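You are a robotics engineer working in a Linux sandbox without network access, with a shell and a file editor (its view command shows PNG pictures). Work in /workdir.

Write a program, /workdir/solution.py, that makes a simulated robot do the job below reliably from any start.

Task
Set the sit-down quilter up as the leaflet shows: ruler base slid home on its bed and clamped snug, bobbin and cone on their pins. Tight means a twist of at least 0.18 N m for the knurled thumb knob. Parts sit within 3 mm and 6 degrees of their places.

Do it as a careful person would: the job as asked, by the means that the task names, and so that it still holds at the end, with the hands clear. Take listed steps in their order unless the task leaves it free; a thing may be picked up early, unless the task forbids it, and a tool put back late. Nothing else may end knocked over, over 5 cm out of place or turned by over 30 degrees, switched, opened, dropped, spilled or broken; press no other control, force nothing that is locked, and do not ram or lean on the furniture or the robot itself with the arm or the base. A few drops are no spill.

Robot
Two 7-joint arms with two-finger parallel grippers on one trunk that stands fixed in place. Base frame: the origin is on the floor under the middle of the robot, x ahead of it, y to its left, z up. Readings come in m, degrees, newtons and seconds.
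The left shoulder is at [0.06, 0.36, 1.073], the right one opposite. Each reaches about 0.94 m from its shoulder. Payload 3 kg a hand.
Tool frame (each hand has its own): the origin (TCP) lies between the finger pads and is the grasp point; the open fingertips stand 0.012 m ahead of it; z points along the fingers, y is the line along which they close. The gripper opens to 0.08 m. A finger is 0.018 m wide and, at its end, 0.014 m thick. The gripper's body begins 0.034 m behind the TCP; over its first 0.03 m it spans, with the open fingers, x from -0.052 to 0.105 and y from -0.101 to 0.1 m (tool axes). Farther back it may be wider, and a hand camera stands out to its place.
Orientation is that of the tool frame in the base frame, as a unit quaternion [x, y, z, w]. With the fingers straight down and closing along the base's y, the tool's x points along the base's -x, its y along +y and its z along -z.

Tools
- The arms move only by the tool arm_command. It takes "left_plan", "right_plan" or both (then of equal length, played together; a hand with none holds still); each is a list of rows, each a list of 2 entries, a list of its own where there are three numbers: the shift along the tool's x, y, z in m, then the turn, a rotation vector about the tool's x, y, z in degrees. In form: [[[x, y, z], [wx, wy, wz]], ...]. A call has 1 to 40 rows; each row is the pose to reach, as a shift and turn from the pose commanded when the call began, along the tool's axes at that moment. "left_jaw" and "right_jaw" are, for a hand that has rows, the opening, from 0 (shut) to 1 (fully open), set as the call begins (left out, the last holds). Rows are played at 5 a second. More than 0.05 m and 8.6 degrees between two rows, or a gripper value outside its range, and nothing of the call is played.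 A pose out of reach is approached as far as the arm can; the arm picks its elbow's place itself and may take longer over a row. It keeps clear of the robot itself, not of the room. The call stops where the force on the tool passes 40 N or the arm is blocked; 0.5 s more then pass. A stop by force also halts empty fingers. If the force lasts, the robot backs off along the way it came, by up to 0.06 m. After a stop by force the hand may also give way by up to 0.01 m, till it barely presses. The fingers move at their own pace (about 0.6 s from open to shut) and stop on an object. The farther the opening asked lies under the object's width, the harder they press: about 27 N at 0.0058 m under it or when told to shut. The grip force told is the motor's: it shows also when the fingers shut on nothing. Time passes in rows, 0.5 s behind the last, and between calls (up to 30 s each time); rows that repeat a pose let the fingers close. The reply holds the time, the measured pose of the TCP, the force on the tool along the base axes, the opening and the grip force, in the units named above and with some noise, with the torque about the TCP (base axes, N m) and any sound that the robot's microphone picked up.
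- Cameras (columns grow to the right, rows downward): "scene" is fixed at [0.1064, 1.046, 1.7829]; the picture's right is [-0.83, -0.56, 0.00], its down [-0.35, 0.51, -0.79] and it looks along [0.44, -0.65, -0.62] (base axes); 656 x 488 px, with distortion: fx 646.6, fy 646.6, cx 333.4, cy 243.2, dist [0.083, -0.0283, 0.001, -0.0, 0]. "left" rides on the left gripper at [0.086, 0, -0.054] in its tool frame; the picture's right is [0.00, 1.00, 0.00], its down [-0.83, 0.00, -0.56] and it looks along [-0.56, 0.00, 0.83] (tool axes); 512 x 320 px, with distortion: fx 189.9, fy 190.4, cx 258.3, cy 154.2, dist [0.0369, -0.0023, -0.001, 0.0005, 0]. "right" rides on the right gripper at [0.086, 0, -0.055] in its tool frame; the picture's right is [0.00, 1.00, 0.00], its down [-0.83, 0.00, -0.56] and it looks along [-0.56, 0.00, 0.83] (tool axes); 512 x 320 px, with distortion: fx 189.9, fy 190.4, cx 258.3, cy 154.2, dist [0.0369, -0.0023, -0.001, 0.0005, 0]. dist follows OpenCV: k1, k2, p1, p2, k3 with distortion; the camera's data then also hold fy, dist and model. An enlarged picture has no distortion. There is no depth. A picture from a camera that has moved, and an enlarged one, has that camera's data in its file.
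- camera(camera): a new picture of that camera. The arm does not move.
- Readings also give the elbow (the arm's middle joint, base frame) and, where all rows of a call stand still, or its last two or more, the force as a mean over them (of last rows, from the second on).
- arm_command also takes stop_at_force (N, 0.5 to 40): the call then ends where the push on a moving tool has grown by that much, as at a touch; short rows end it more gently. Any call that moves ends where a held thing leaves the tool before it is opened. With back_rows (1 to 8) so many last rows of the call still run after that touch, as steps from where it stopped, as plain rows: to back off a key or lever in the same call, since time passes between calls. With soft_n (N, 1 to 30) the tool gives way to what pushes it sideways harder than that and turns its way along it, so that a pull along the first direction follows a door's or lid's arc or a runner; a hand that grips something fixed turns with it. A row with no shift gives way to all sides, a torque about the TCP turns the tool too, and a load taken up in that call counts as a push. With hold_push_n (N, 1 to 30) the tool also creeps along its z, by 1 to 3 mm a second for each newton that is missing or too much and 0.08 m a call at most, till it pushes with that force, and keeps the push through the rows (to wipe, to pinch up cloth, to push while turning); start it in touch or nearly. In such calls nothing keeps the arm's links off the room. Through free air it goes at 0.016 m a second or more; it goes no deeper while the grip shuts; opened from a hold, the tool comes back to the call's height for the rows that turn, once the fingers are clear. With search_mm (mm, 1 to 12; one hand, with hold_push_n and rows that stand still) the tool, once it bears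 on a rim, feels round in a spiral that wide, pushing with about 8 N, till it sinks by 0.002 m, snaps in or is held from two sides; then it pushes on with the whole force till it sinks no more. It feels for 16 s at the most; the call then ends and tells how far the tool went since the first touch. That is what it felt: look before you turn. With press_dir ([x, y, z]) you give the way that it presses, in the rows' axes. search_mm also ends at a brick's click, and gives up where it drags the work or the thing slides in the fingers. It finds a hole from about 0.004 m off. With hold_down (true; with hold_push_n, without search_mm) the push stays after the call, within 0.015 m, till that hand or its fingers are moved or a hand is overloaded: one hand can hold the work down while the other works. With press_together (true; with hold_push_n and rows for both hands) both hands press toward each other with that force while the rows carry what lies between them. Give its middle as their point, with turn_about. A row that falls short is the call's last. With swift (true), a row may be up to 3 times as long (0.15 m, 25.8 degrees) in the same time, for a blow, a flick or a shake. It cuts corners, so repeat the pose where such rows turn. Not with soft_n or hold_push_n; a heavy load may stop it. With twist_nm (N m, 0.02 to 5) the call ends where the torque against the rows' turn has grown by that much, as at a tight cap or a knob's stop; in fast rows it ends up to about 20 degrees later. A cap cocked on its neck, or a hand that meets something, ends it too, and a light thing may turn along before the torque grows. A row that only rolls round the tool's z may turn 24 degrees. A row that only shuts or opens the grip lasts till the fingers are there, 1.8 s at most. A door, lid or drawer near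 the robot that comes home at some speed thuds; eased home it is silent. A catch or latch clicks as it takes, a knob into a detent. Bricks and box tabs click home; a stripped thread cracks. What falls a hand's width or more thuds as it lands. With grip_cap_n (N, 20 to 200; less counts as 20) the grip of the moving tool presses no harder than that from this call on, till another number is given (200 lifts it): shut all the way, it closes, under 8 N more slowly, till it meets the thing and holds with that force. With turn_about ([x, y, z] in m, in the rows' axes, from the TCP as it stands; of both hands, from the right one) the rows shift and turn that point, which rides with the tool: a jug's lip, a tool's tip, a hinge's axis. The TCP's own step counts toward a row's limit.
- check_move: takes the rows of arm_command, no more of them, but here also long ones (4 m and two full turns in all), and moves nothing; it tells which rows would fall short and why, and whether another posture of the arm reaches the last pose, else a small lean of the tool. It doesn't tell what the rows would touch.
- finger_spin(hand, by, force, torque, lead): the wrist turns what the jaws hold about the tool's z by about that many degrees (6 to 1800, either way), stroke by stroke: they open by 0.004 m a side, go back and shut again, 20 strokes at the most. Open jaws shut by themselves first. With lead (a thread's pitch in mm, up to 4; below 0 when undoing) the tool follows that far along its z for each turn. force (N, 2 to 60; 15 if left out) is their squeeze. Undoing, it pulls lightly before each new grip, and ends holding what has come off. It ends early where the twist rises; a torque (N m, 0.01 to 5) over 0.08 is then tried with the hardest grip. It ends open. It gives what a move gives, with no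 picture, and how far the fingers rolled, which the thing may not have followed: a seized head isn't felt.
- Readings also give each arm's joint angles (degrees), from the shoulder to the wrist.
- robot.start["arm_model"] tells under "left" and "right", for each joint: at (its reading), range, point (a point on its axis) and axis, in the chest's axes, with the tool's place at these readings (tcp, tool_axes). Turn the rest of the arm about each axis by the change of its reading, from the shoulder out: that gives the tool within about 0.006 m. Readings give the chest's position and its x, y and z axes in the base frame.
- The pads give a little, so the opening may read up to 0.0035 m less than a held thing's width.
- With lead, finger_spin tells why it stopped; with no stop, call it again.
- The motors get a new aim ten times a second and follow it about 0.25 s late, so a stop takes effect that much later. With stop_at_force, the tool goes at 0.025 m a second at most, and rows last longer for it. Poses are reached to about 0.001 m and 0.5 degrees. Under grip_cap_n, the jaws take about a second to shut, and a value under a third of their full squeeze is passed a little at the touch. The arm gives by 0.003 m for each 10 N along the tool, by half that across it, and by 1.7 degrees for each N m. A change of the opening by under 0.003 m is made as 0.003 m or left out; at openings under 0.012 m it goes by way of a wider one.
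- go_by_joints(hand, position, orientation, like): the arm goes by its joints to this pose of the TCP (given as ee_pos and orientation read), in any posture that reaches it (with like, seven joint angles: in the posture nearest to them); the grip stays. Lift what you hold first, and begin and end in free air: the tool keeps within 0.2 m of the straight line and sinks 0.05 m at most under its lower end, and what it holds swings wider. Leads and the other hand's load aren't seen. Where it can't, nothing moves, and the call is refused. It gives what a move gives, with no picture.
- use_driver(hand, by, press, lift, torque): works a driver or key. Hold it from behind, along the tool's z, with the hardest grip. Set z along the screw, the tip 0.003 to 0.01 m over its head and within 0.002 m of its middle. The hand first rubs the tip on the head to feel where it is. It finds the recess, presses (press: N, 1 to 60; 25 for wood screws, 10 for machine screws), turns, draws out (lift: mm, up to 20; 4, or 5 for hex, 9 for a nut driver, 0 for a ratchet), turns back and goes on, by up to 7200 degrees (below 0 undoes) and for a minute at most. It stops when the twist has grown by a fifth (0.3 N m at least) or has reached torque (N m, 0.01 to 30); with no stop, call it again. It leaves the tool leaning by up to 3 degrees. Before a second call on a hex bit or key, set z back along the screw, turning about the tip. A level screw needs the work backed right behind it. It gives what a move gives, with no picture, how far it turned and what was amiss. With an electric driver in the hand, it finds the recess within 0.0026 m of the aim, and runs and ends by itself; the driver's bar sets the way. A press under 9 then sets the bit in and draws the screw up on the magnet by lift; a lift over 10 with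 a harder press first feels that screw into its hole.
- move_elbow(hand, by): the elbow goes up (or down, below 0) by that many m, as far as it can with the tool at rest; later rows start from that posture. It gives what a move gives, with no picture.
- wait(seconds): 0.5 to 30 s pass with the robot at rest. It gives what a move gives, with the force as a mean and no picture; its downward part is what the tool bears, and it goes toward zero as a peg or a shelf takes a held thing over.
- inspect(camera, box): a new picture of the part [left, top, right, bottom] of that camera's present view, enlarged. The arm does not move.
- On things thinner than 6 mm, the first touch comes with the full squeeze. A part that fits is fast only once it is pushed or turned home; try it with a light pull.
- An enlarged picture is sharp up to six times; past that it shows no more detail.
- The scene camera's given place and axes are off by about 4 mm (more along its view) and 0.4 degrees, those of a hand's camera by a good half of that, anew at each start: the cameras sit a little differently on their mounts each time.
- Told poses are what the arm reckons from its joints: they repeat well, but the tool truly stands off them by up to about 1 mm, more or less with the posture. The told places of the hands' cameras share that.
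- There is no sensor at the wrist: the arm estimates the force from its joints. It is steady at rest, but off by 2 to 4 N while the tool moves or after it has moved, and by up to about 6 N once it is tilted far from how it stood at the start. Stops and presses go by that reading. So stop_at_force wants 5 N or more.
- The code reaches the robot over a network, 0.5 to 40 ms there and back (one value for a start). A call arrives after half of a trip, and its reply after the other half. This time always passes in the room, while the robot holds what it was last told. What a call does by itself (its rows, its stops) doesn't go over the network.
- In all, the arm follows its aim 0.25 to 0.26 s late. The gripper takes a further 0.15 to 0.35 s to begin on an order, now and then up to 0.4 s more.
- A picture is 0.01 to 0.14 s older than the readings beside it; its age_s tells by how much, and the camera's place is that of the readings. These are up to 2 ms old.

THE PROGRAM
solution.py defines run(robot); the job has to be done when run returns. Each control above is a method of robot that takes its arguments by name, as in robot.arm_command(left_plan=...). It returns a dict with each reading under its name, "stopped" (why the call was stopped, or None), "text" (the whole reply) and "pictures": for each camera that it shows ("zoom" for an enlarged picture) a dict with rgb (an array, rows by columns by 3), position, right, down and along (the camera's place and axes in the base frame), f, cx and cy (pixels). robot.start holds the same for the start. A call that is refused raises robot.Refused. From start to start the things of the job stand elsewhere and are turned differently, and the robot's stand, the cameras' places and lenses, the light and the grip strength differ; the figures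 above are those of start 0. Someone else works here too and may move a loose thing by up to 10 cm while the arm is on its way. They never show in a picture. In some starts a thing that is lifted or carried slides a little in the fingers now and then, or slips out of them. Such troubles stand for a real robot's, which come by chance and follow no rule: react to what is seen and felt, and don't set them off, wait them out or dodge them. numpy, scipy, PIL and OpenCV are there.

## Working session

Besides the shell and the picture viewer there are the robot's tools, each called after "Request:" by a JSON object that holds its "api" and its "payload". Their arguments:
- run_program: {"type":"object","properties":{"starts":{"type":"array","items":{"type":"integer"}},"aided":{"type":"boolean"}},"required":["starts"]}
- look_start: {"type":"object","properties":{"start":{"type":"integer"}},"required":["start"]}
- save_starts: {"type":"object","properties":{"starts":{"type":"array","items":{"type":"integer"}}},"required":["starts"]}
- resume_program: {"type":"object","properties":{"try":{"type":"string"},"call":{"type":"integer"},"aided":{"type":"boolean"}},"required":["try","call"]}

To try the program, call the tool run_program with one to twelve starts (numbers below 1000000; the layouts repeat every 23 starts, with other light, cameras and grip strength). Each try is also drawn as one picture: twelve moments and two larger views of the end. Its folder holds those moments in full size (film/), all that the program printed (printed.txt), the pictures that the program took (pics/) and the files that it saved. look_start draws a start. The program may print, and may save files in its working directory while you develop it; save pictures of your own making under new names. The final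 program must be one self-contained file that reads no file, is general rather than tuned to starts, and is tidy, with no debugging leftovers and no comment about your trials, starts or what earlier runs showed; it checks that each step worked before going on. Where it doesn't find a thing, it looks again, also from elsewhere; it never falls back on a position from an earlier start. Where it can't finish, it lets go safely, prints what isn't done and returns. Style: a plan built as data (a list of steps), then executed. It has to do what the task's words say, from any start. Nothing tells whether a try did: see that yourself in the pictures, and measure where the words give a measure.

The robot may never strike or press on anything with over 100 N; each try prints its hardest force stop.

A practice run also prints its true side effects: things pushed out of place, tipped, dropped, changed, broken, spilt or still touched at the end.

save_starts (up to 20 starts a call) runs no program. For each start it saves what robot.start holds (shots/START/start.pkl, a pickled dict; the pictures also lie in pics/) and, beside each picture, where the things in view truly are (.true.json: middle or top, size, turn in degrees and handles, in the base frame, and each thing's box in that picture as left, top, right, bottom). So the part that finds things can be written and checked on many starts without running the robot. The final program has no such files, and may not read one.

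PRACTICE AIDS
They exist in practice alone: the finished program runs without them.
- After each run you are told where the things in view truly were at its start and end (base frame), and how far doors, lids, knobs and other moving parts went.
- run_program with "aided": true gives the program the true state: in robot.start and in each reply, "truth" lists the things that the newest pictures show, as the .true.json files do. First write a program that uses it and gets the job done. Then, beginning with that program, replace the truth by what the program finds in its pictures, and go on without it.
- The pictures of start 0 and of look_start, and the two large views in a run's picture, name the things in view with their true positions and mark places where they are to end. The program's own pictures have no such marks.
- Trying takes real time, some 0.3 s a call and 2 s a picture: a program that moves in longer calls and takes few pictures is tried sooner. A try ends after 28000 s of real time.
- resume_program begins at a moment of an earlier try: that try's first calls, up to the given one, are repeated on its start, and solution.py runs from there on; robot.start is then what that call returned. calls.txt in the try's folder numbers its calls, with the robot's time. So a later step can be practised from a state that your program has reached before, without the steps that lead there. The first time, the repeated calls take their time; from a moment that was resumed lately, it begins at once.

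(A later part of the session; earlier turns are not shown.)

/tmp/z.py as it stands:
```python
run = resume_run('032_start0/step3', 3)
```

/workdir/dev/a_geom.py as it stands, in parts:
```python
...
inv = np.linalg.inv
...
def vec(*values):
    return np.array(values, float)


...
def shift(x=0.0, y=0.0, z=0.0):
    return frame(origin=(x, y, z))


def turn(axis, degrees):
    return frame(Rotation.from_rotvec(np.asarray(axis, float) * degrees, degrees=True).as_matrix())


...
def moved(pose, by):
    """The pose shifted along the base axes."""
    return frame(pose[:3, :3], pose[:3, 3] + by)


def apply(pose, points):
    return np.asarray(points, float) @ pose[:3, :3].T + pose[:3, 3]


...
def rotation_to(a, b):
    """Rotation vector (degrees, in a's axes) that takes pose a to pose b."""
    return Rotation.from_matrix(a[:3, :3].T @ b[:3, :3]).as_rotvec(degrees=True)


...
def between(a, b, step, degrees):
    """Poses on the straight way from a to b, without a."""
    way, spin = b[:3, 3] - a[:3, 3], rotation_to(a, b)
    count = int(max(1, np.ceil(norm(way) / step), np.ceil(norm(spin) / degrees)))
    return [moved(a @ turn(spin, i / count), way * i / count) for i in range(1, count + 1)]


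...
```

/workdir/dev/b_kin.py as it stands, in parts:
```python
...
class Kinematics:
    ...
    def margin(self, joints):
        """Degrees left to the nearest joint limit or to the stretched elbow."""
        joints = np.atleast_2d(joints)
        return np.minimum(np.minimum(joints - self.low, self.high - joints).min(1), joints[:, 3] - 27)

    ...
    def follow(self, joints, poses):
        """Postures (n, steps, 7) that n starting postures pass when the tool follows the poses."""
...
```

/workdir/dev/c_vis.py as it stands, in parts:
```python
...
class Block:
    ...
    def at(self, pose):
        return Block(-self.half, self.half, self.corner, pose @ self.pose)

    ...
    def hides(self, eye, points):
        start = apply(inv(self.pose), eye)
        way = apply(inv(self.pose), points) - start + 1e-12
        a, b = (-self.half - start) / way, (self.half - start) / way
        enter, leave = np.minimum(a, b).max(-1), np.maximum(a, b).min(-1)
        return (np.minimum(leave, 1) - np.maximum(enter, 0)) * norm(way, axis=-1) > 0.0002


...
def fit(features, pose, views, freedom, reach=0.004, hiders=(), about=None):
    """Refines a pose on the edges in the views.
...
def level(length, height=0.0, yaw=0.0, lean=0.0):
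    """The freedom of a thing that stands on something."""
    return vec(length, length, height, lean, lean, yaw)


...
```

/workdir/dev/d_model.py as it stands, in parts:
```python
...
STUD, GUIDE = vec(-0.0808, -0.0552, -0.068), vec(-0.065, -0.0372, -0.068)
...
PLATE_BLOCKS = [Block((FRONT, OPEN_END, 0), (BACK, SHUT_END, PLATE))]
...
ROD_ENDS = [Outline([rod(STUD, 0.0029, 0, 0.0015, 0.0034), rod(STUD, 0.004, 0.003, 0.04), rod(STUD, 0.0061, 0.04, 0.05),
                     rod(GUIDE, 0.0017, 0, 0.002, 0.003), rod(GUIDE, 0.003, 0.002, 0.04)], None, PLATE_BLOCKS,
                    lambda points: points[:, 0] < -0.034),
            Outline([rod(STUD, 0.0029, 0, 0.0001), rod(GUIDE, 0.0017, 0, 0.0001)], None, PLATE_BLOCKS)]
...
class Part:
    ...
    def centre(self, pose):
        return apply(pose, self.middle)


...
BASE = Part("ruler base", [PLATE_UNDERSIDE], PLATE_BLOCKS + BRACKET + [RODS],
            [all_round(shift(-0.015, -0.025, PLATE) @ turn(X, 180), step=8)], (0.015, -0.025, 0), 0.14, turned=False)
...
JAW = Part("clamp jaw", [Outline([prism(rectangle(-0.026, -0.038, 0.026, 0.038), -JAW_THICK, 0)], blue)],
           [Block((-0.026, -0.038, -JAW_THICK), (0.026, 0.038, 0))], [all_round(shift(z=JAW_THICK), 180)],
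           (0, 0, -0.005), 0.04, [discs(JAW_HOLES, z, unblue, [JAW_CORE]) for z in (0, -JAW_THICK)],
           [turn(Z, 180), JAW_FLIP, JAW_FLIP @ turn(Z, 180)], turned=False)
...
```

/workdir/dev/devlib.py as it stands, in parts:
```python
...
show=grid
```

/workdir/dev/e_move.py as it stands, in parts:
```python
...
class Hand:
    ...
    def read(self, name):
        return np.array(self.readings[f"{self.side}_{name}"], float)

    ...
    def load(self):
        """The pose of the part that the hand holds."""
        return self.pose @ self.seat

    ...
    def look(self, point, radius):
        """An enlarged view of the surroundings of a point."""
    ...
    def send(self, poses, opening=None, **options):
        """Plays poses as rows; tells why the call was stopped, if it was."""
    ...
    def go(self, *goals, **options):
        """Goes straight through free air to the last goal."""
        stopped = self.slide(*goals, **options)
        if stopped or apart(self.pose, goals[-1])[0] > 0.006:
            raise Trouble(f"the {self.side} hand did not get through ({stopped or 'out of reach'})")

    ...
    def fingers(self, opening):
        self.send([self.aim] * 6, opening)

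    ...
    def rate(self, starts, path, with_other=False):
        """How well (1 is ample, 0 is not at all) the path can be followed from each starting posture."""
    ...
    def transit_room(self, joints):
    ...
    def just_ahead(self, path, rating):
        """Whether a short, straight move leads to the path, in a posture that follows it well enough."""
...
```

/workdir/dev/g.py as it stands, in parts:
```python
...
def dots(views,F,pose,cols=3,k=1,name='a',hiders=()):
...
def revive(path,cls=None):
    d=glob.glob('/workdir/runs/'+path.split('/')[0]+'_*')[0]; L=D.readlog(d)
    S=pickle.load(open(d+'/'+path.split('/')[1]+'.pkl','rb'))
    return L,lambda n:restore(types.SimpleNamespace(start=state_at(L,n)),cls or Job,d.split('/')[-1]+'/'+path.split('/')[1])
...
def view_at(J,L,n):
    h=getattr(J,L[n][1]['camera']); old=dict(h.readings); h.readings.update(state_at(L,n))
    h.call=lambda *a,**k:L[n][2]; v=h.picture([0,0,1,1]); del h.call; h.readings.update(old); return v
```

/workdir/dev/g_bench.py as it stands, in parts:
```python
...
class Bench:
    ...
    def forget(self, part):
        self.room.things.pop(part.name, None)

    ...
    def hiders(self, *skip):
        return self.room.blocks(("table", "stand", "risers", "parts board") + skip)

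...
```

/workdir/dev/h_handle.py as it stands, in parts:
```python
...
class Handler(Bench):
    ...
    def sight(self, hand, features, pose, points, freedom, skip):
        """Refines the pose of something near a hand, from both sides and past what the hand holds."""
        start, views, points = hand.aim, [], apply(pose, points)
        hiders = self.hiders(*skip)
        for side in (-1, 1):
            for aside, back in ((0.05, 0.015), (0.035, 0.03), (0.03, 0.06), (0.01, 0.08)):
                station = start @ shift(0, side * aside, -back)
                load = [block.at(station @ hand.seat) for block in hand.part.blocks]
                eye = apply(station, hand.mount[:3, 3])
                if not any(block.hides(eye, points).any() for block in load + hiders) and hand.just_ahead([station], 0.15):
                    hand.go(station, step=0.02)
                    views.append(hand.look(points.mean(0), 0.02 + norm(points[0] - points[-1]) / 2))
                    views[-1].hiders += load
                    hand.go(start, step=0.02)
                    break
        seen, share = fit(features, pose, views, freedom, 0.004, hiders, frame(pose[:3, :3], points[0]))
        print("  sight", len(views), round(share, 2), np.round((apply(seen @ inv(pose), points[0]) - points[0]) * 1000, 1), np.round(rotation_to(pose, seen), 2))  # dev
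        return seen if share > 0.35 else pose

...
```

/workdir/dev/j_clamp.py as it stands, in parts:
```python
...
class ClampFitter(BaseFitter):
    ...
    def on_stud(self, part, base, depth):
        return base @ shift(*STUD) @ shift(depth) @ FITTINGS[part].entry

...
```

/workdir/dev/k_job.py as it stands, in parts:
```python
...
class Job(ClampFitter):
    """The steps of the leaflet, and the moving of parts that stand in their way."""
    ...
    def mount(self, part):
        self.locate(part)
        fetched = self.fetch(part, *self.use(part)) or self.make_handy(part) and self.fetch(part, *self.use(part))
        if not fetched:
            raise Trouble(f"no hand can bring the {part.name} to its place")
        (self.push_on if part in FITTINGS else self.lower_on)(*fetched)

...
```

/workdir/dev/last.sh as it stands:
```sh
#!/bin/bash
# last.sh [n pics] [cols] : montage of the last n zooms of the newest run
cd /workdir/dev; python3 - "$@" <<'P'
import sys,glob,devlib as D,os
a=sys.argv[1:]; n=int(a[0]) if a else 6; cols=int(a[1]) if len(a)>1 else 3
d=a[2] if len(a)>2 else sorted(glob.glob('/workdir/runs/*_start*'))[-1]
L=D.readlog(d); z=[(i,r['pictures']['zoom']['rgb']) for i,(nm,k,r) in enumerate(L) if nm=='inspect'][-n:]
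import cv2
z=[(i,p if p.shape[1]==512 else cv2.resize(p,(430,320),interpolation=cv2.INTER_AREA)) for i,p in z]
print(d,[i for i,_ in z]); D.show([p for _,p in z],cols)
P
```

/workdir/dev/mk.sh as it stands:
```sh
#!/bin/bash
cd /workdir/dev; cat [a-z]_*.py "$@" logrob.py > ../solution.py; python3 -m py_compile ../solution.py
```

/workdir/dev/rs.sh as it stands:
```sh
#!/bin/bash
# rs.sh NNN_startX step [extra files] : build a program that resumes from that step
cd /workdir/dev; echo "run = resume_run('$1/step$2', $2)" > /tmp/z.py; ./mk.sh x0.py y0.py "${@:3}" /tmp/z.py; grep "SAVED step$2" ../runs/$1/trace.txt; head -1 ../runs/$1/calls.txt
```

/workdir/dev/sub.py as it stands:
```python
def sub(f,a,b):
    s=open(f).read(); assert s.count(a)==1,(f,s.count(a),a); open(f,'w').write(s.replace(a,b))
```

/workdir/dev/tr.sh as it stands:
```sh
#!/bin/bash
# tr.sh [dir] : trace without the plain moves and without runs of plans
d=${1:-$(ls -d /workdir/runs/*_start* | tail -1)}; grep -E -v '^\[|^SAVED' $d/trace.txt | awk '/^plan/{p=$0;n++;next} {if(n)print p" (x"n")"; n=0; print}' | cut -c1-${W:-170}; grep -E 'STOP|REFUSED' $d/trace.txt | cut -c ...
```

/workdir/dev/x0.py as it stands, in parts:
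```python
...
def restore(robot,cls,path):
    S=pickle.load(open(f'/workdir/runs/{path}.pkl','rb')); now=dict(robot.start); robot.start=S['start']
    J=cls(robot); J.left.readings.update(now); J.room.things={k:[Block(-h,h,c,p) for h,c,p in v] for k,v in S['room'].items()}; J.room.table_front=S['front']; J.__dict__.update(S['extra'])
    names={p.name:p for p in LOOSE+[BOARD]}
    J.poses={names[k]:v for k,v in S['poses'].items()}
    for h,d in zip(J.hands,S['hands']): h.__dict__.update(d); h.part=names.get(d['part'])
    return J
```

View /workdir/pics/a.png

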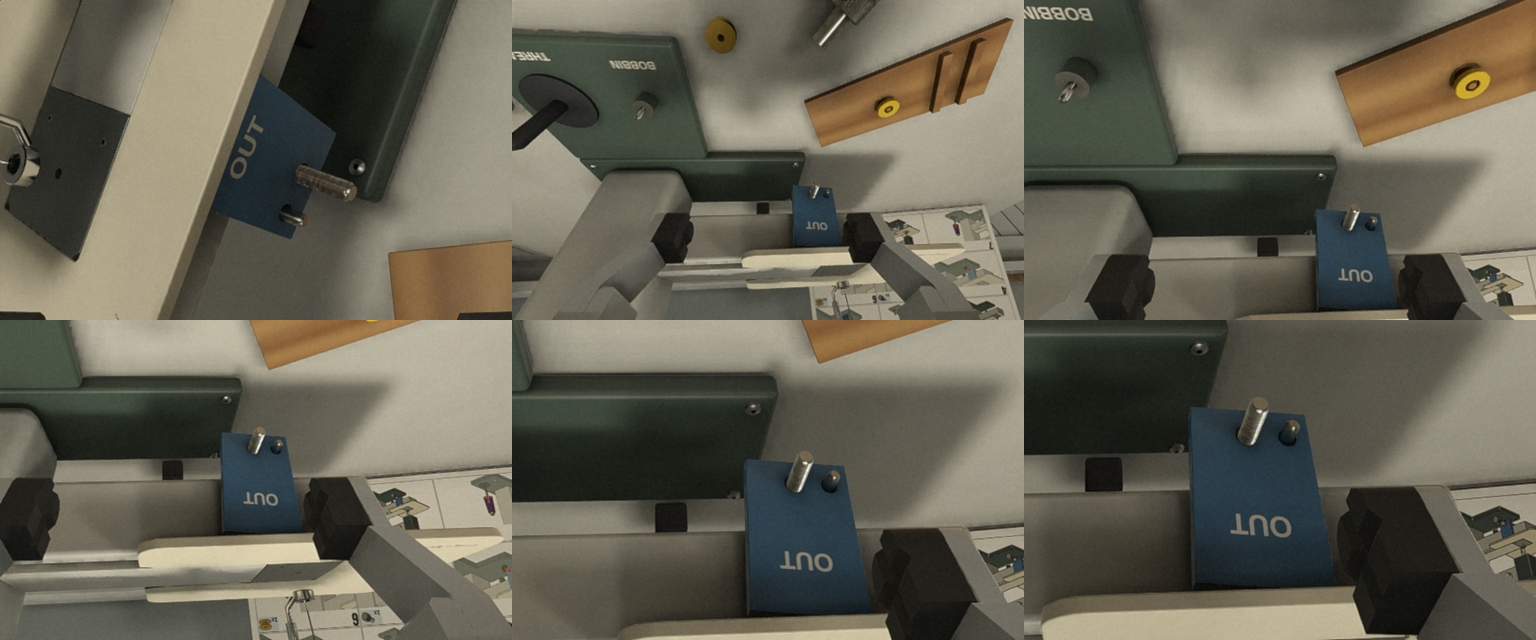

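```bash
cd /workdir/dev; export OMP_NUM_THREADS=1; grep -n "" ../runs/033_start0/trace.txt | sed -n '44,58p;96,104p' | cut -c1-170; cat > t41.py <<'P'
exec(open('/workdir/dev/g.py').read())
L,rv=revive('033/step4')
ins=[i for i,l in enumerate(L) if l[0]=='inspect']; print(ins)
J=rv(20)
V=[view_at(J,L,i) for i in ins if 60<i<90]
P=J.on_stud(JAW,J.poses[BASE],0.039); hid=J.hiders(JAW.name)
for v in V:
  for fr in (level(0.002, 0.0005, 0.5, 0.5),level(0.002,0.002,2,2)):
    s,sh=fit(JAW.features,P,[v],fr,0.004,hid); print(sh,(s[:3,3]-P[:3,3])*1000,rotation_to(P,s))
dots(V,JAW.features,P,2,1.5,hiders=hid)
P
python3 t41.py
```

```text
44:[40] go_ l0 t232 [0.6604,0.2122,0.9078] F[1.4,0.2,-1.1] M[-0.06,0.37,0.19] g0.0515/27.1 q[-48,53,72,111,-64,61,-108]  
45:[41] go_ l0 t233 [0.6707,0.1941,0.908] F[0.2,0.3,-0.3] M[-0.2,0.01,0.09] g0.0515/27.0 q[-45,48,69,114,-76,53,-101]  
46:[42] go_ l0 t234 [0.682,0.1756,0.9076] F[-1.2,-1.2,-2.1] M[-0.09,-0.07,0.02] g0.0515/26.8 q[-45,54,71,116,-98,54,-90]  
47:[43] go_ l0 t235 [0.6924,0.1572,0.9079] F[0.5,-0.7,-2.3] M[-0.03,-0.13,0.05] g0.0515/26.1 q[-40,48,65,117,-114,48,-78]  
48:[44] go_ l0 t236 [0.7035,0.1388,0.9077] F[0.3,0.8,-2.0] M[-0.27,-0.27,-0.01] g0.0515/27.3 q[-33,45,58,117,-132,48,-62]  
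49:[45] go_ l0 t237 [0.7143,0.1203,0.9078] F[0.9,-0.6,-3.0] M[-0.38,-0.39,0.0] g0.0515/26.7 q[-23,41,49,116,-148,52,-46]  
50:[46] go_ l0 t238 [0.7142,0.12,0.8627] F[0.6,-2.2,-3.2] M[-0.09,-0.29,0.27] g0.0515/27.3 q[-12,42,38,114,-150,52,-39]  
51:[47] go_ l0 t240 [0.7141,0.1209,0.8179] F[-0.2,-1.9,-2.6] M[-0.11,-0.43,0.13] g0.0515/27.1 q[5,42,19,111,-150,49,-27]  
52:[48] arm l3 t241 [0.7141,0.1209,0.8176] F[-0.05,-1.88,-2.67] M[-0.12,-0.43,0.12] g0.0515/27.0 q[5,43,19,111,-150,49,-27]  
53:  hold clamp jaw 0.25 [ 0. -0. -0.] [-0. -0. -0.] 0.94 [1.2 0.2 1.6] [ 0.1 -4.2  0.1]
54:  sight 0 0.0 [0. 0. 0.] [0. 0. 0.]
55:  hold clamp jaw 0.96 [0. 0. 0.] [ 0. -0. -0.] 0.96 [ 0.1  0.  -0. ] [ 0.1 -0.  -0. ]
56:[51] arm l4 t242 [0.7231,0.1196,0.8162] F[-0.13,-1.32,-2.49] M[-0.25,-0.34,0.04] g0.0515/27.5 q[6,44,18,110,-153,54,-25]  
57:[52] arm l5 t244 [0.7256,0.1203,0.816] F[0.24,-1.37,-2.97] M[-0.21,-0.45,0.1] g0.0515/27.1 q[6,45,18,109,-153,53,-25] {'stop_at_force': 8} 
58:[53] arm l5 t245 [0.7277,0.1201,0.8167] F[0.84,-1.44,-2.36] M[-0.17,-0.33,0.04] g0.0515/26.5 q[6,45,18,109,-153,53,-25] {'stop_at_force': 8} 
96:[73] arm l5 t275 [0.7696,0.12,0.8168] F[-1.13,-0.19,-4.44] M[-0.33,-0.35,0.05] g0.0515/26.7 q[6,49,17,99,-153,48,-27] {'stop_at_force': 8} 
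97:   feel 39.0 1.4 [-1.1 -0.2 -4.4]
98:[74] arm l3 t276 [0.7696,0.12,0.8169] F[-1.51,-0.06,-5.12] M[-0.32,-0.34,0.06] g0.0515/26.8 q[6,49,17,99,-153,48,-27]  
99:[75] arm l6 t278 [0.7695,0.12,0.8168] F[0.04,-0.65,-1.73] M[-0.26,-0.43,-0.03] g0.0636/0.0 q[6,49,17,99,-153,48,-27] {'left_jaw': 0.794} 
100:[76] arm l6 t280 [0.7309,0.1196,0.8279] F[0.75,-1.03,-2.03] M[-0.12,-0.43,0.08] g0.0636/0.0 q[7,43,18,109,-152,52,-25]  
101:  confirm clamp jaw 0.24 0.65 [ 0.1 -0.1  0. ]
102:[78] go_ l0 t282 [0.7033,0.1262,0.7954] F[0.8,-2.0,-0.6] M[-0.19,-0.08,0.16] g0.0636/0.1 q[-10,47,31,108,-149,35,-61]  
103:[79] go_ l0 t284 [0.6939,0.1273,0.8373] F[0.2,-0.8,-0.9] M[-0.28,-0.12,-0.01] g0.0636/0.0 q[-28,51,46,107,-148,19,-98]  
104:[80] go_ l0 t285 [0.6996,0.1572,0.9459] F[2.1,-1.9,-1.8] M[-0.07,-0.14,-0.04] g0.0636/0.0 q[-47,56,63,106,-146,4,-136]  
[20, 21, 30, 32, 36, 49, 50, 77, 83, 93, 94, 95, 96, 97]
0.2422461 [ 0.1306 -0.1199  0.0005] [-0.0004 -0.0103 -0.0055]
0.35748446 [-0.9686 -0.278  -0.6448] [-0.8167 -0.404  -0.8521]
0.24296647 [0.1025 0.1664 0.0061] [ 0.0053 -0.0008 -0.0082]
0.41817546 [-0.9245 -0.1383 -0.474 ] [-0.5924 -0.323  -0.1743]
```

View /workdir/pics/a.png

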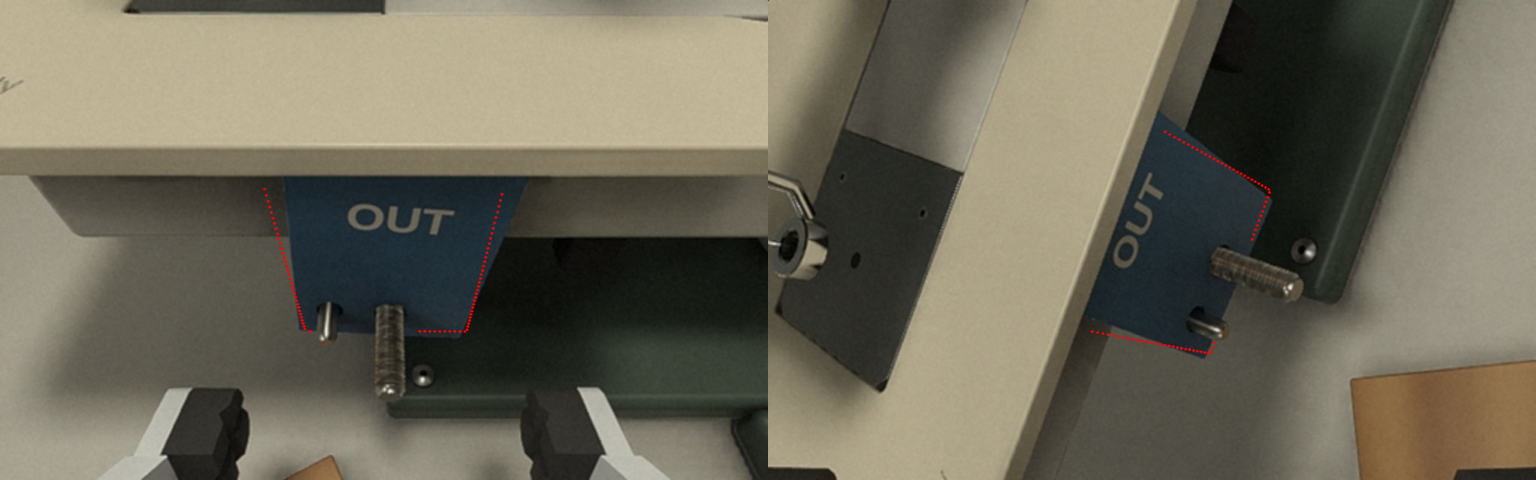

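```bash
cd /workdir/dev; export OMP_NUM_THREADS=1; cat > t41.py <<'P'
exec(open('/workdir/dev/g.py').read())
L,rv=revive('033/step4')
J=rv(20)
V=[view_at(J,L,i) for i in (77,83,97)]
B=J.poses[BASE]
P=J.on_stud(JAW,B,0.039); hid=[b.at(B) for b in PLATE_BLOCKS]
s=P
for k in range(3):
    s,sh=fit(JAW.features,s,V,level(0.004,0.004,8,8),0.005,hid); print(sh,(s[:3,3]-P[:3,3])*1000,rotation_to(P,s), JAW.centre(s))
b,sh=fit(ROD_ENDS,B,V,level(.003,.003,1,1),0.003,[],shift(*apply(B,STUD))); print(sh,apply(b,STUD),apply(B,STUD),rotation_to(B,b))
print(apply(inv(s),apply(b,[STUD+(.034,0,0),GUIDE+(.018,0,0)]))*1000)
dots(V,JAW.features+JAW.marks,s,2,1.5,hiders=hid)
P
python3 t41.py; ls ../runs/029_start0 ../runs/029_start0/film; python3 - <<'P'
import json,glob
for f in glob.glob('/workdir/shots/0/*/*scene*.true.json')+glob.glob('/workdir/shots/0/*.true.json'): print(open(f).read()[:1500]); break
P
```

```text
0.7923608 [-0.0912 -2.1539 -0.6251] [-0.3379 -0.4582 -5.54  ] [0.7819 0.1175 0.8363]
0.782847 [-0.0736 -2.1536 -0.6375] [-0.3463 -0.4594 -5.5505] [0.7819 0.1175 0.8363]
0.7831006 [-0.0814 -2.1465 -0.6299] [-0.3531 -0.4783 -5.5513] [0.7819 0.1175 0.8363]
0.61644435 [0.7506 0.1186 0.8115] [0.748  0.1178 0.812 ] [0.1548 0.031  0.0012]
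[[  1.3525 -24.7794  -7.8091]
 [-16.5654 -26.4738  -7.4638]]
../runs/029_start0:
calls.txt
film
film.png
log.pkl
pics
printed.txt
solution.py
state.pkl
trace.txt

../runs/029_start0/film:
00_401s.png
01_425s.png
02_474s.png
03_502s.png
04_561s.png
05_591s.png
06_662s.png
07_697s.png
08_775s.png
09_819s.png
10_911s.png
11_958s.png
{"time_s": 0.0, "things": [{"name": "slotted ruler base", "centre": [0.759, 0.491, 0.783], "size": [0.23, 0.087, 0.186], "yaw": 82.0, "tilt": 90, "foot_top_z": [0.74, 0.827], "box": [144, 339, 287, 455]}, {"name": "clamp jaw", "centre": [0.649, 0.255, 0.761], "size": [0.052, 0.076, 0.01], "yaw": -62.0, "tilt": 0, "foot_top_z": [0.756, 0.766], "box": [312, 326, 350, 350]}, {"name": "thrust washer", "centre": [0.68, 0.195, 0.758], "size": [0.022, 0.021, 0.005], "yaw": -62.0, "tilt": 0, "foot_top_z": [0.756, 0.761], "box": [329, 313, 340, 321]}, {"name": "brass bobbin", "centre": [0.618, 0.018, 0.745], "size": [0.025, 0.025, 0.011], "yaw": -83.0, "tilt": 0, "foot_top_z": [0.74, 0.751], "box": [392, 283, 404, 293]}, {"name": "quilting thread cone", "centre": [0.682, -0.239, 0.79], "size": [0.049, 0.049, 0.1], "yaw": 164.0, "tilt": 0, "foot_top_z": [0.74, 0.84], "box": [418, 222, 435, 234]}, {"name": "knurled thumb knob", "centre": [0.704, 0.149, 0.772], "size": [0.028, 0.028, 0.049], "yaw": -62.0, "tilt": 180, "foot_top_z": [0.748, 0.797], "box": [331, 286, 344, 308]}]}
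```

View /workdir/pics/a.png

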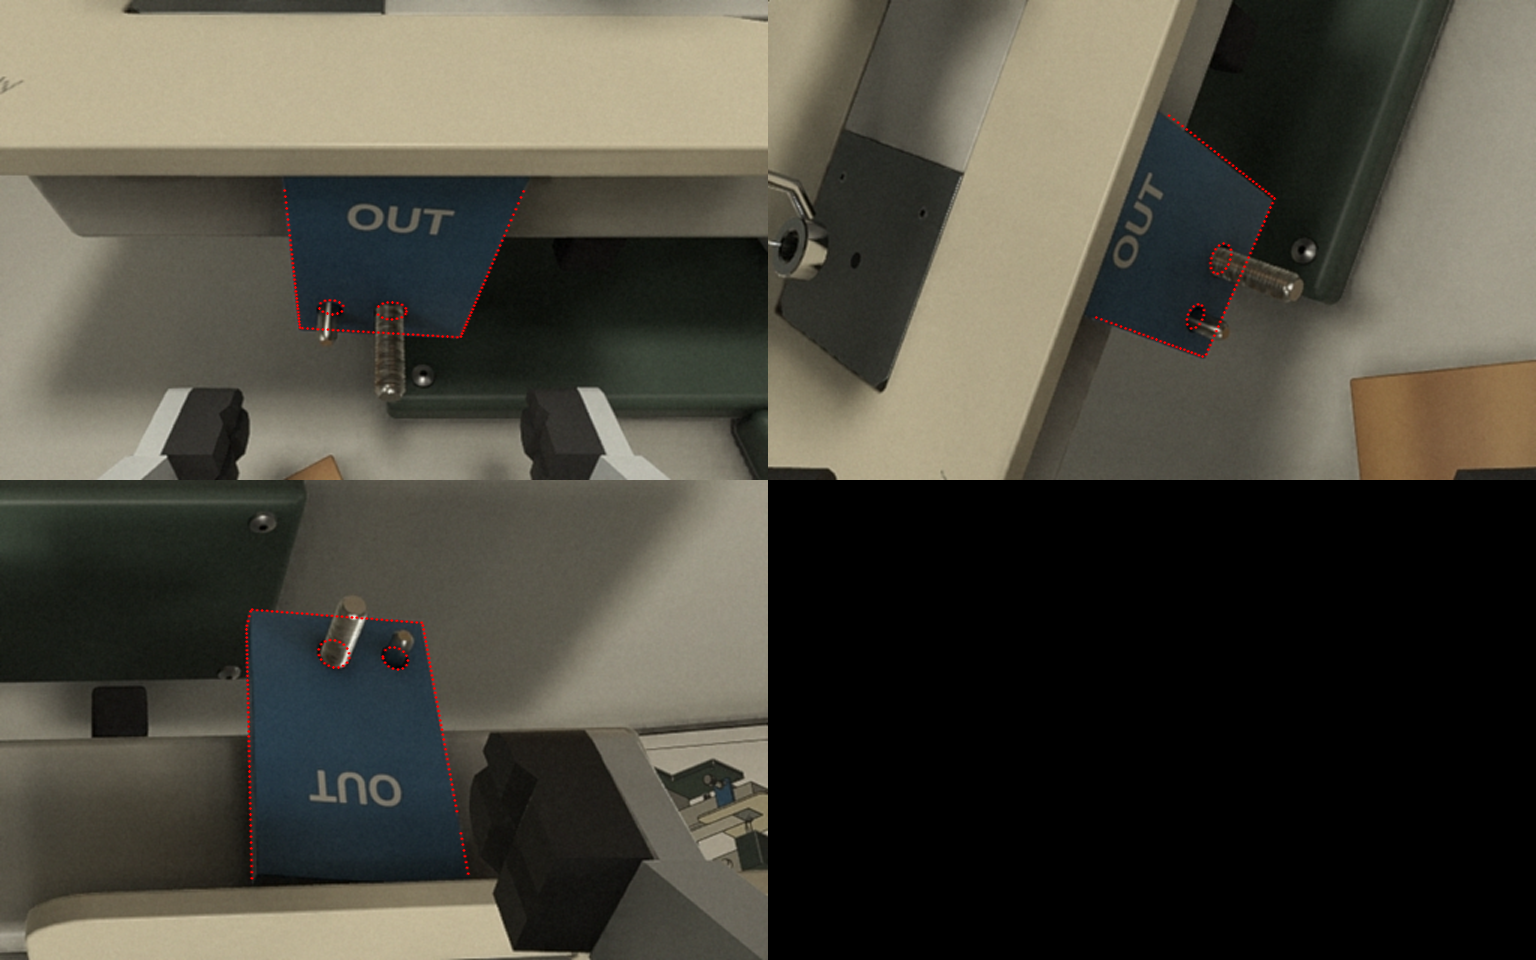

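```bash
cd /workdir/dev; export OMP_NUM_THREADS=1; sed -n '193,198p' ../runs/033_start0/calls.txt; cat > e30.py <<'P'
def roll_of(J,hand,tag):
    B=J.poses[BASE]; P=J.on_stud(JAW,B,0.039); hid=[b.at(B) for b in PLATE_BLOCKS]
    v=hand.look(JAW.centre(P),0.06); s=P
    for k in range(2): s,sh=fit(JAW.features,s,[v],level(0.004,0.003,3,8),0.005,hid)
    print('ROLL',tag,round(sh,2),(s[:3,3]-P[:3,3])*1000,rotation_to(P,s))
def run(robot):
    J=restore(robot,Job,'033_start0/step4'); h=J.left; h.aim=h.pose; A=h.pose
    def cycle(tag,dz,roll,dy=0):
        c=apply(J.poses[BASE],STUD)
        G=moved(shift(*c)@turn(X,roll)@shift(*-c)@A,vec(0,dy,dz))
        h.send([G]*4); print(h.read('mean force'))
        h.fingers(0.0636); h.go(h.aim@shift(z=-0.04),step=0.012); roll_of(J,h,tag)
        h.go(A,step=0.012); h.fingers(0)
    cycle('low1',-0.001,0)
    cycle('low2',-0.002,0)
    cycle('same',0,0)
    cycle('low1 ccw',-0.001,-2)
    cycle('low1 y+',-0.001,0,0.001)
    cycle('low1 y-',-0.001,0,-0.001)
P
./mk.sh x0.py e30.py
```

```text
193 273.7 s arm_command
194 275.2 s arm_command
195 276.3 s arm_command
196 278.2 s arm_command
197 279.9 s arm_command
198 279.9 s inspect
```

Request:
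{"api": "resume_program", "payload": {"try": "033_start0", "call": 195}}

```text
start 0: the program ran to its end; ended at 336 s after 36 calls; force stops 0; side effects: rb base is still touched; picture: runs/034_start0/film.png
truly, at the start (base frame, m): slotted ruler base middle [0.759, 0.491, 0.783], turned 82.0 degrees; clamp jaw middle [0.649, 0.255, 0.761], turned -62.0 degrees; thrust washer middle [0.68, 0.195, 0.758], turned -62.0 degrees; brass bobbin middle [0.618, 0.018, 0.745], turned -83.0 degrees; quilting thread cone middle [0.682, -0.239, 0.79], turned 164.0 degrees; knurled thumb knob middle [0.704, 0.149, 0.772], turned -62.0 degrees
truly, at the end (base frame, m): slotted ruler base middle [0.843, 0.15, 0.842], turned -90.0 degrees; clamp jaw middle [0.649, 0.254, 0.761], turned -63.0 degrees; thrust washer middle [0.68, 0.195, 0.758], turned -62.0 degrees; brass bobbin middle [0.618, 0.018, 0.745], turned -83.0 degrees; quilting thread cone middle [0.682, -0.239, 0.79], turned 164.0 degrees; knurled thumb knob middle [0.598, 0.117, 0.754], turned -124.0 degrees; small ribbed board middle [0.675, 0.206, 0.75], turned -62.0 degrees; leaflet middle [1.07, 0.375, 0.873], turned -82.0 degrees; black plug middle [0.658, -0.542, 0.747], turned 90.0 degrees; black plug middle [0.658, -0.458, 0.747], turned 90.0 degrees
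cpu 0 [36] arm l6 t336 [0.7418,0.1202,0.815] F[1.05,-1.07,-1.29] M[-0.37,-0.18,-0.05] g0.007/26.7 q[7,46,16,105,-153,50,-24] {'left_jaw': 0.0}
```

```bash
cd /workdir/dev; ./tr.sh; ./last.sh 6 3
```

```text
ROLL low1 0.18 [0.151  0.4316 0.4398] [ 0.9893  0.5806 -0.0499]
ROLL low2 0.22 [-0.5865  0.2125 -0.051 ] [1.5926 0.0334 0.047 ]
ROLL same 0.22 [-0.3855  0.377   0.057 ] [ 0.9605 -0.0185  0.577 ]
ROLL low1 ccw 0.23 [-0.3721  0.5462  0.383 ] [2.1168 0.5237 3.3206]
ROLL low1 y+ 0.19 [0.8784 1.4024 0.0503] [0.434  0.9788 1.1688]
ROLL low1 y- 0.19 [-0.0286 -0.8025  0.0935] [ 0.2298 -0.5127  0.334 ]
/workdir/runs/034_start0 [4, 10, 16, 22, 28, 34]
```

View /workdir/pics/a.png

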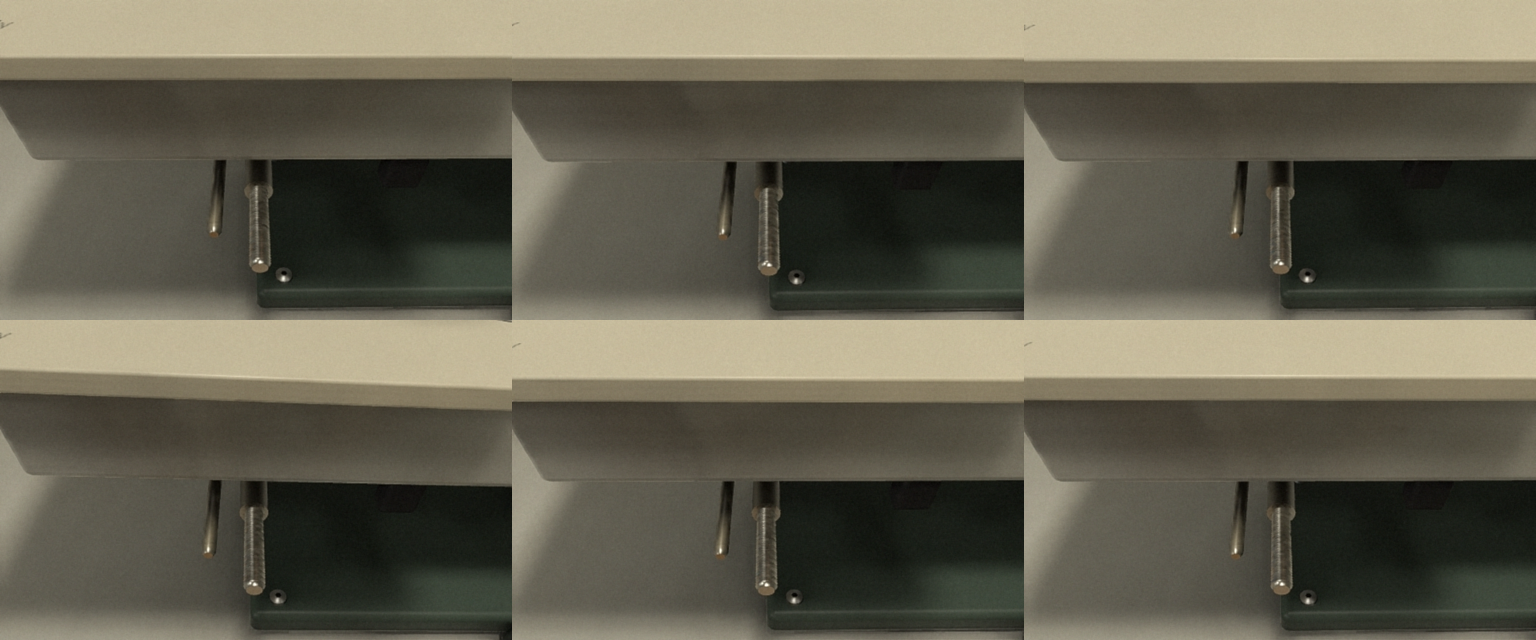

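View /workdir/runs/034_start0/film.png

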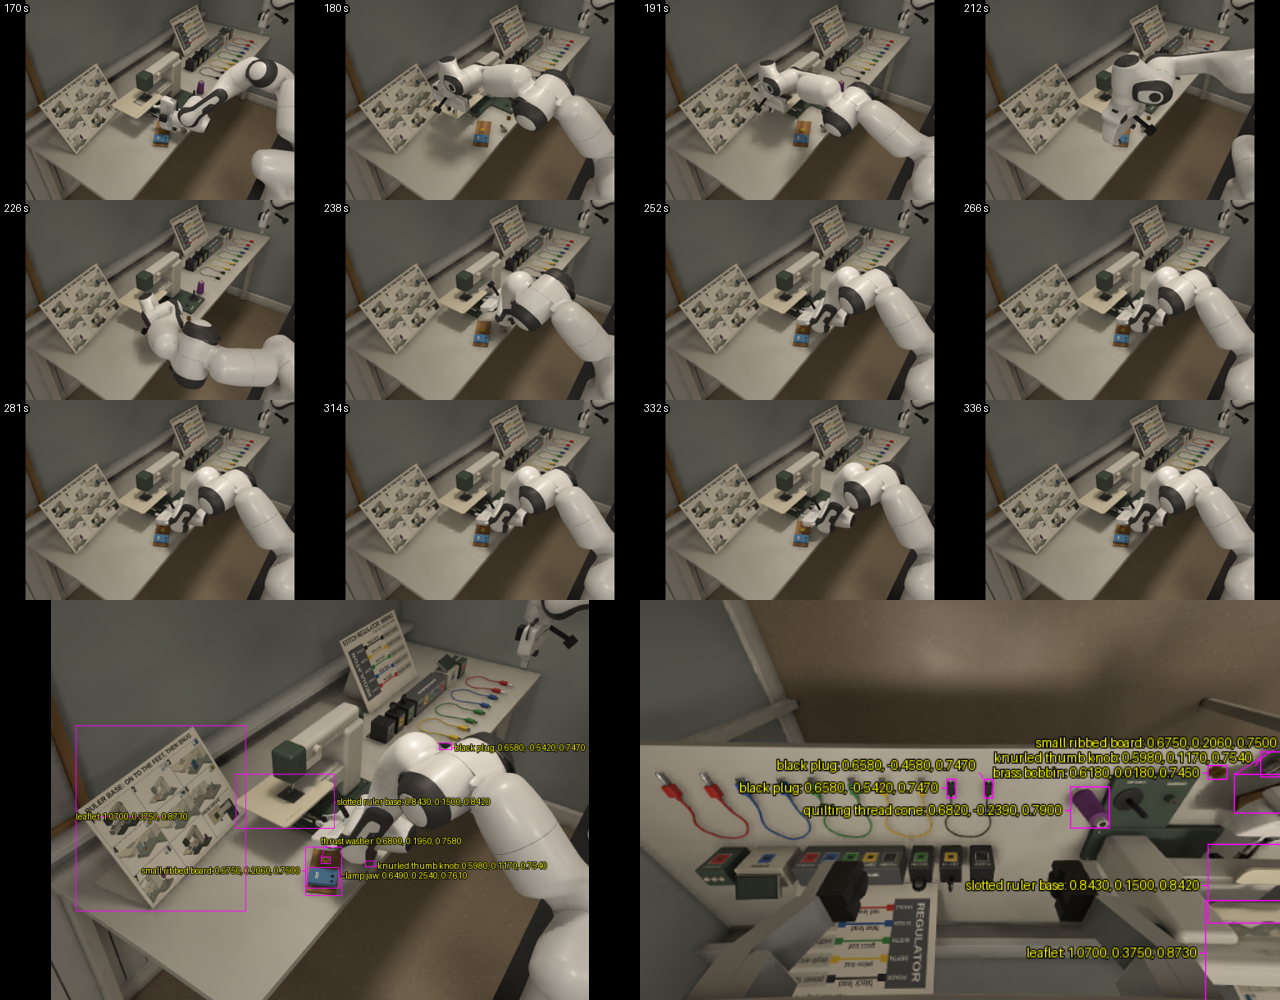

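```bash
cd /workdir/dev; sed -n '150,160p;193,196p' ../runs/034_start0/calls.txt; echo; sed -n '150,160p' ../runs/033_start0/calls.txt; cat ../runs/034_start0/printed.txt | head; grep -E '^\[(29|3[0-9])\]' ../runs/033_start0/trace.txt | cut -c1-200; head -3 ../runs/034_start0/trace.txt | cut -c1-200
```

```text
150 220.0 s arm_command
151 220.0 s inspect
152 221.3 s arm_command
153 221.3 s inspect
154 223.6 s arm_command
155 225.7 s arm_command
156 227.0 s arm_command
157 227.0 s inspect
158 228.2 s go_by_joints
159 229.8 s go_by_joints
160 230.8 s go_by_joints
193 274.8 s arm_command
194 276.5 s arm_command
195 277.6 s arm_command
196 278.9 s arm_command

150 220.0 s arm_command
151 220.0 s inspect
152 221.3 s arm_command
153 221.3 s inspect
154 223.6 s arm_command
155 225.7 s arm_command
156 227.8 s arm_command
157 227.8 s inspect
158 229.1 s go_by_joints
159 229.9 s go_by_joints
160 230.8 s go_by_joints
cpu 0 [36] arm l6 t336 [0.7418,0.1202,0.815] F[1.05,-1.07,-1.29] M[-0.37,-0.18,-0.05] g0.007/26.7 q[7,46,16,105,-153,50,-24] {'left_jaw': 0.0}
[29] arm l3 t220 [0.6536,0.2553,0.8383] F[0.72,0.87,-0.69] M[0.04,0.16,0.13] g0.07/0.1 q[-48,69,70,97,-51,76,-116] {'left_jaw': 0.875} 
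[31] arm l4 t221 [0.6408,0.2506,0.8015] F[0.51,0.29,-0.23] M[0.11,0.24,0.26] g0.07/0.1 q[-47,71,67,100,-53,73,-115]  
[33] arm l6 t224 [0.6312,0.2455,0.772] F[-0.34,1.44,-0.18] M[-0.07,0.02,0.14] g0.07/0.0 q[-47,73,65,101,-56,70,-114] {'stop_at_force': 12} 
[34] arm l6 t226 [0.6312,0.2455,0.772] F[-0.37,1.28,-0.11] M[-0.06,0.01,0.14] g0.0515/27.2 q[-47,73,65,101,-56,70,-114] {'left_jaw': 0.0} 
[35] arm l8 t228 [0.6388,0.249,0.8105] F[-0.14,0.46,-1.92] M[0.05,0.02,0.1] g0.0515/26.6 q[-48,70,68,100,-53,73,-115]  
[37] go_ l0 t229 [0.6387,0.2498,0.8589] F[1.2,0.3,-1.3] M[0.06,0.23,0.16] g0.0515/26.9 q[-49,65,71,101,-48,75,-116]  
[38] go_ l0 t230 [0.6387,0.2493,0.9069] F[-0.7,0.4,-2.7] M[0.03,0.12,0.22] g0.0515/27.2 q[-50,61,74,101,-44,79,-116]  
[39] go_ l0 t231 [0.6497,0.2309,0.9071] F[-0.5,1.6,-1.5] M[-0.1,0.08,0.14] g0.0515/27.0 q[-50,59,75,106,-55,72,-112]  
[1] arm l4 t279 [0.7415,0.12,0.8157] F[-2.72,-2.36,0.52] M[-0.19,-0.51,0.17] g0.0/20.9 q[7,46,17,106,-153,51,-25]  
[-2.72 -2.36  0.52]
[2] arm l6 t281 [0.7418,0.1198,0.814] F[0.36,-1.37,-1.11] M[-0.23,-0.36,0.12] g0.0634/0.0 q[7,46,17,105,-153,51,-25] {'left_jaw': 0.795} 
```

```bash
cd /workdir/dev; export OMP_NUM_THREADS=1; cat > t41.py <<'P'
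exec(open('/workdir/dev/g.py').read())
L,rv=revive('033/step4')
J=rv(49); h=J.left; h.aim=h.pose; h.part=JAW; J.forget(JAW)
P=J.on_stud(JAW,J.poses[BASE],-0.018); h.seat=inv(h.pose)@P
pts=apply(J.poses[BASE],[STUD,GUIDE]); hid=J.hiders(BASE.name)
print(h.kin.margin(h.joints), h.joints, h.kin.low,h.kin.high)
for side in (-1,1):
  for aside, back in ((0.05, 0.015), (0.035, 0.03), (0.03, 0.06), (0.01, 0.08),(0.04,0.04),(0.05,0.05),(0.03,0.08)):
    st=h.aim@shift(0,side*aside,-back); load=[b.at(st@h.seat) for b in JAW.blocks]; eye=apply(st,h.mount[:3,3])
    passed=h.kin.follow(h.joints, between(h.pose, st, 0.02, 6))[0]
    print(side,aside,back,load[0].hides(eye,pts),any(b.hides(eye,pts).any() for b in hid),h.just_ahead([st],.15),h.rate(h.joints,[h.pose,st],True),h.transit_room(np.vstack([h.joints,passed])))
D.show([L[49][2]['pictures']['zoom']['rgb']],1)
P
python3 t41.py
```

```text
[13.9] [   5.3   42.6   19.   110.6 -150.1   49.2  -26.7] [-164.  -99. -164.    6. -164.  -33. -209.] [164.  99. 164. 174. 164. 179. 119.]
-1 0.05 0.015 [ True  True] False True [0.5543] [0.0193 0.0231 0.0275 0.0323]
-1 0.035 0.03 [ True  True] False True [0.7038] [0.0193 0.0275 0.0359 0.0414]
-1 0.03 0.06 [ True False] False True [0.8157] [0.0193 0.0304 0.0323 0.036  0.0421]
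-1 0.01 0.08 [False False] False True [0.9167] [0.0193 0.0292 0.029  0.0325 0.0374 0.0457]
-1 0.04 0.04 [ True False] False True [0.685] [0.0193 0.0306 0.0374 0.0435]
-1 0.05 0.05 [ True False] False True [0.6252] [0.0193 0.0298 0.0367 0.0422 0.0505]
-1 0.03 0.08 [False False] False True [0.8728] [0.0193 0.03   0.0314 0.035  0.0412 0.0513]
1 0.05 0.015 [ True  True] False True [0.9167] [0.0193 0.0231 0.026  0.0285]
1 0.035 0.03 [ True  True] False True [0.9167] [0.0193 0.0275 0.0281 0.0296]
1 0.03 0.06 [ True False] False True [0.9167] [0.0193 0.028  0.0276 0.0306 0.0376]
1 0.01 0.08 [False False] False True [0.9167] [0.0193 0.0286 0.0277 0.0316 0.0371 0.045 ]
1 0.04 0.04 [ True False] False True [0.9167] [0.0193 0.0279 0.0278 0.0323]
1 0.05 0.05 [ True False] False True [0.9167] [0.0193 0.0278 0.0277 0.0311 0.0392]
1 0.03 0.08 [False False] False True [0.9167] [0.0193 0.0282 0.0277 0.0316 0.0383 0.0473]
```

```bash
cd /workdir/dev; export OMP_NUM_THREADS=1; python3 - <<'P'
from sub import sub
sub('h_handle.py','((0.05, 0.015), (0.035, 0.03), (0.03, 0.06), (0.01, 0.08))','((0.05, 0.015), (0.035, 0.03), (0.03, 0.06), (0.03, 0.09), (0.02, 0.12))')
P
cat >> x0.py <<'P'
def roll_of(J,hand,tag):
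    B=J.poses[BASE]; P=J.on_stud(JAW,B,0.039); hid=[b.at(B) for b in PLATE_BLOCKS]
    v=hand.look(JAW.centre(P),0.06); s=P
    for k in range(2): s,sh=fit(JAW.features,s,[v],level(0.004,0.003,3,8),0.005,hid)
    print('ROLL',tag,round(sh,2),(s[:3,3]-P[:3,3])*1000,rotation_to(P,s))
P
cat > e30.py <<'P'
def release(J,h):
    A=h.aim
    def cycle(tag,dz,roll,dy=0):
        c=apply(J.poses[BASE],STUD)
        G=moved(shift(*c)@turn(X,roll)@shift(*-c)@A,vec(0,dy,dz))
        h.send([G]*4); print(h.read('mean force'))
        h.fingers(0.0636); h.go(h.aim@shift(z=-0.04),step=0.012); roll_of(J,h,tag)
        h.go(A,step=0.012); h.fingers(0)
    cycle('low1',-0.001,0)
    cycle('low2',-0.002,0)
    cycle('same',0,0)
    cycle('low1 ccw',-0.001,-2)
    cycle('low1 y+',-0.001,0,0.001)
    cycle('low1 y-',-0.001,0,-0.001)
    raise RuntimeError
Job.release=release
P
./rs.sh 033_start0 4 e30.py
```

```text
SAVED step4 at call 21
1 2.1 s arm_command
```

Request:
{"api": "resume_program", "payload": {"try": "033_start0", "call": 142}}

```text
start 0: the program ran to its end; ended at 363 s after 115 calls; force stops 0; side effects: rb jaw is still touched; picture: runs/035_start0/film.png
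truly, at the start (base frame, m): slotted ruler base middle [0.759, 0.491, 0.783], turned 82.0 degrees; clamp jaw middle [0.649, 0.255, 0.761], turned -62.0 degrees; thrust washer middle [0.68, 0.195, 0.758], turned -62.0 degrees; brass bobbin middle [0.618, 0.018, 0.745], turned -83.0 degrees; quilting thread cone middle [0.682, -0.239, 0.79], turned 164.0 degrees; knurled thumb knob middle [0.704, 0.149, 0.772], turned -62.0 degrees
truly, at the end (base frame, m): slotted ruler base middle [0.843, 0.149, 0.842], turned -90.0 degrees; clamp jaw middle [0.78, 0.121, 0.836], turned -90.0 degrees; thrust washer middle [0.68, 0.195, 0.758], turned -62.0 degrees; brass bobbin middle [0.618, 0.018, 0.745], turned -83.0 degrees; quilting thread cone middle [0.682, -0.239, 0.79], turned 164.0 degrees; knurled thumb knob middle [0.598, 0.117, 0.754], turned -124.0 degrees; small ribbed board middle [0.675, 0.206, 0.75], turned -62.0 degrees; leaflet middle [1.07, 0.375, 0.873], turned -82.0 degrees; black plug middle [0.658, -0.542, 0.747], turned 90.0 degrees; black plug middle [0.658, -0.458, 0.747], turned 90.0 degrees
cpu 4 RuntimeError
```

```bash
cd /workdir/dev; ./tr.sh | grep -v feel; ./last.sh 6 3
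```

```text
STEP put the clamp jaw on its rods
plan clamp jaw left 0.48 1 12 [[-0.3, -0.16, -0.94], [0.94, -0.0, -0.34]] (x1)
  close clamp jaw 1.0 1.0 [-0.0011  0.0012 -0.0006]
  close clamp jaw 0.98 1.0 [0.     0.     0.0001]
       ['stopped in row 5 (left hand): the held thing left the tool; the commanded pose is now the measured one']
TROUBLE the left hand did not get through (stopped in row 5 (left hand): the held thing left the tool; the commanded pose is now the measured one)
    match clamp jaw [0.652 0.257 0.745] 0.66
plan clamp jaw left 0.63 1 12 [[-0.3, -0.16, -0.94], [0.94, -0.0, -0.34]] (x1)
  close clamp jaw 0.61 0.62 [-0.0062 -0.003   0.0002]
  close clamp jaw 0.4 0.57 [-0.0005 -0.0001  0.0003]
  hold clamp jaw 0.18 [-0.  0. -0.] [-0.  0.  0.] 0.36 [-0.4 -0.1 -1.3] [ 0.1  1.1 -0.1]
  hold clamp jaw 0.19 [ 0. -0. -0.] [-0.  0. -0.] 0.62 [-0.5  0.1 -3.1] [0.1 3.9 0. ]
  sight 2 0.82 [ 2.5  1.3 -0.9] [0.   0.   0.24]
  hold clamp jaw 0.62 [0.1 0.  0.1] [ 0.  -0.1 -0. ] 0.64 [-0.   0.1 -0.3] [ 0.1 -0.7 -0. ]
ROLL low1 0.89 [-4.9767 -0.071  -0.686 ] [-0.1033 -0.8067 -0.6311]
ROLL low2 0.9 [-4.2529 -0.6207 -0.9006] [ 0.0327 -0.8427 -0.7125]
ROLL same 0.91 [-4.3986 -0.2403 -0.8336] [ 0.059  -0.8352 -0.7365]
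ROLL low1 ccw 0.92 [-4.1589 -0.2174 -0.7936] [-0.0869 -0.8463 -0.7288]
ROLL low1 y+ 0.91 [-4.3541  0.2022 -0.761 ] [-0.0312 -0.9427 -0.6981]
ROLL low1 y- 0.9 [-3.5657 -0.9562 -1.0072] [ 0.0037 -0.6871 -0.7029]
Traceback (most recent call last):
  File "solution.py", line 2027, in run
    try: _run(_Log(robot))
         ~~~~^^^^^^^^^^^^^
  File "solution.py", line 1977, in run
    run0(robot)
    ~~~~^^^^^^^
  File "solution.py", line 1933, in run
    trouble = attempt(job, *step)
  File "solution.py", line 1921, in attempt
    action(job, *arguments)
    ~~~~~~^^^^^^^^^^^^^^^^^
  File "solution.py", line 1874, in mount
    (self.push_on if part in FITTINGS else self.lower_on)(*fetched)
    ~~~~~~~~~~~~~~~~~~~~~~~~~~~~~~~~~~~~~~~~~~~~~~~~~~~~~^^^^^^^^^^
  File "solution.py", line 1721, in push_on
    self.release(hand)
    ~~~~~~~~~~~~^^^^^^
  File "solution.py", line 1994, in release
    raise RuntimeError
RuntimeError
[14] arm l8 t226 [0.6344,0.2475,0.7992] F[0.2,-0.1,-0.5] M[0.06,0.12,0.0] g0.0378/0.1 q[-48,71,68,101,-54,72,-114]  STOP stopped in row 5 (left hand): the held thing left the tool; the commanded pose 
/workdir/runs/035_start0 [83, 89, 95, 101, 107, 113]
```

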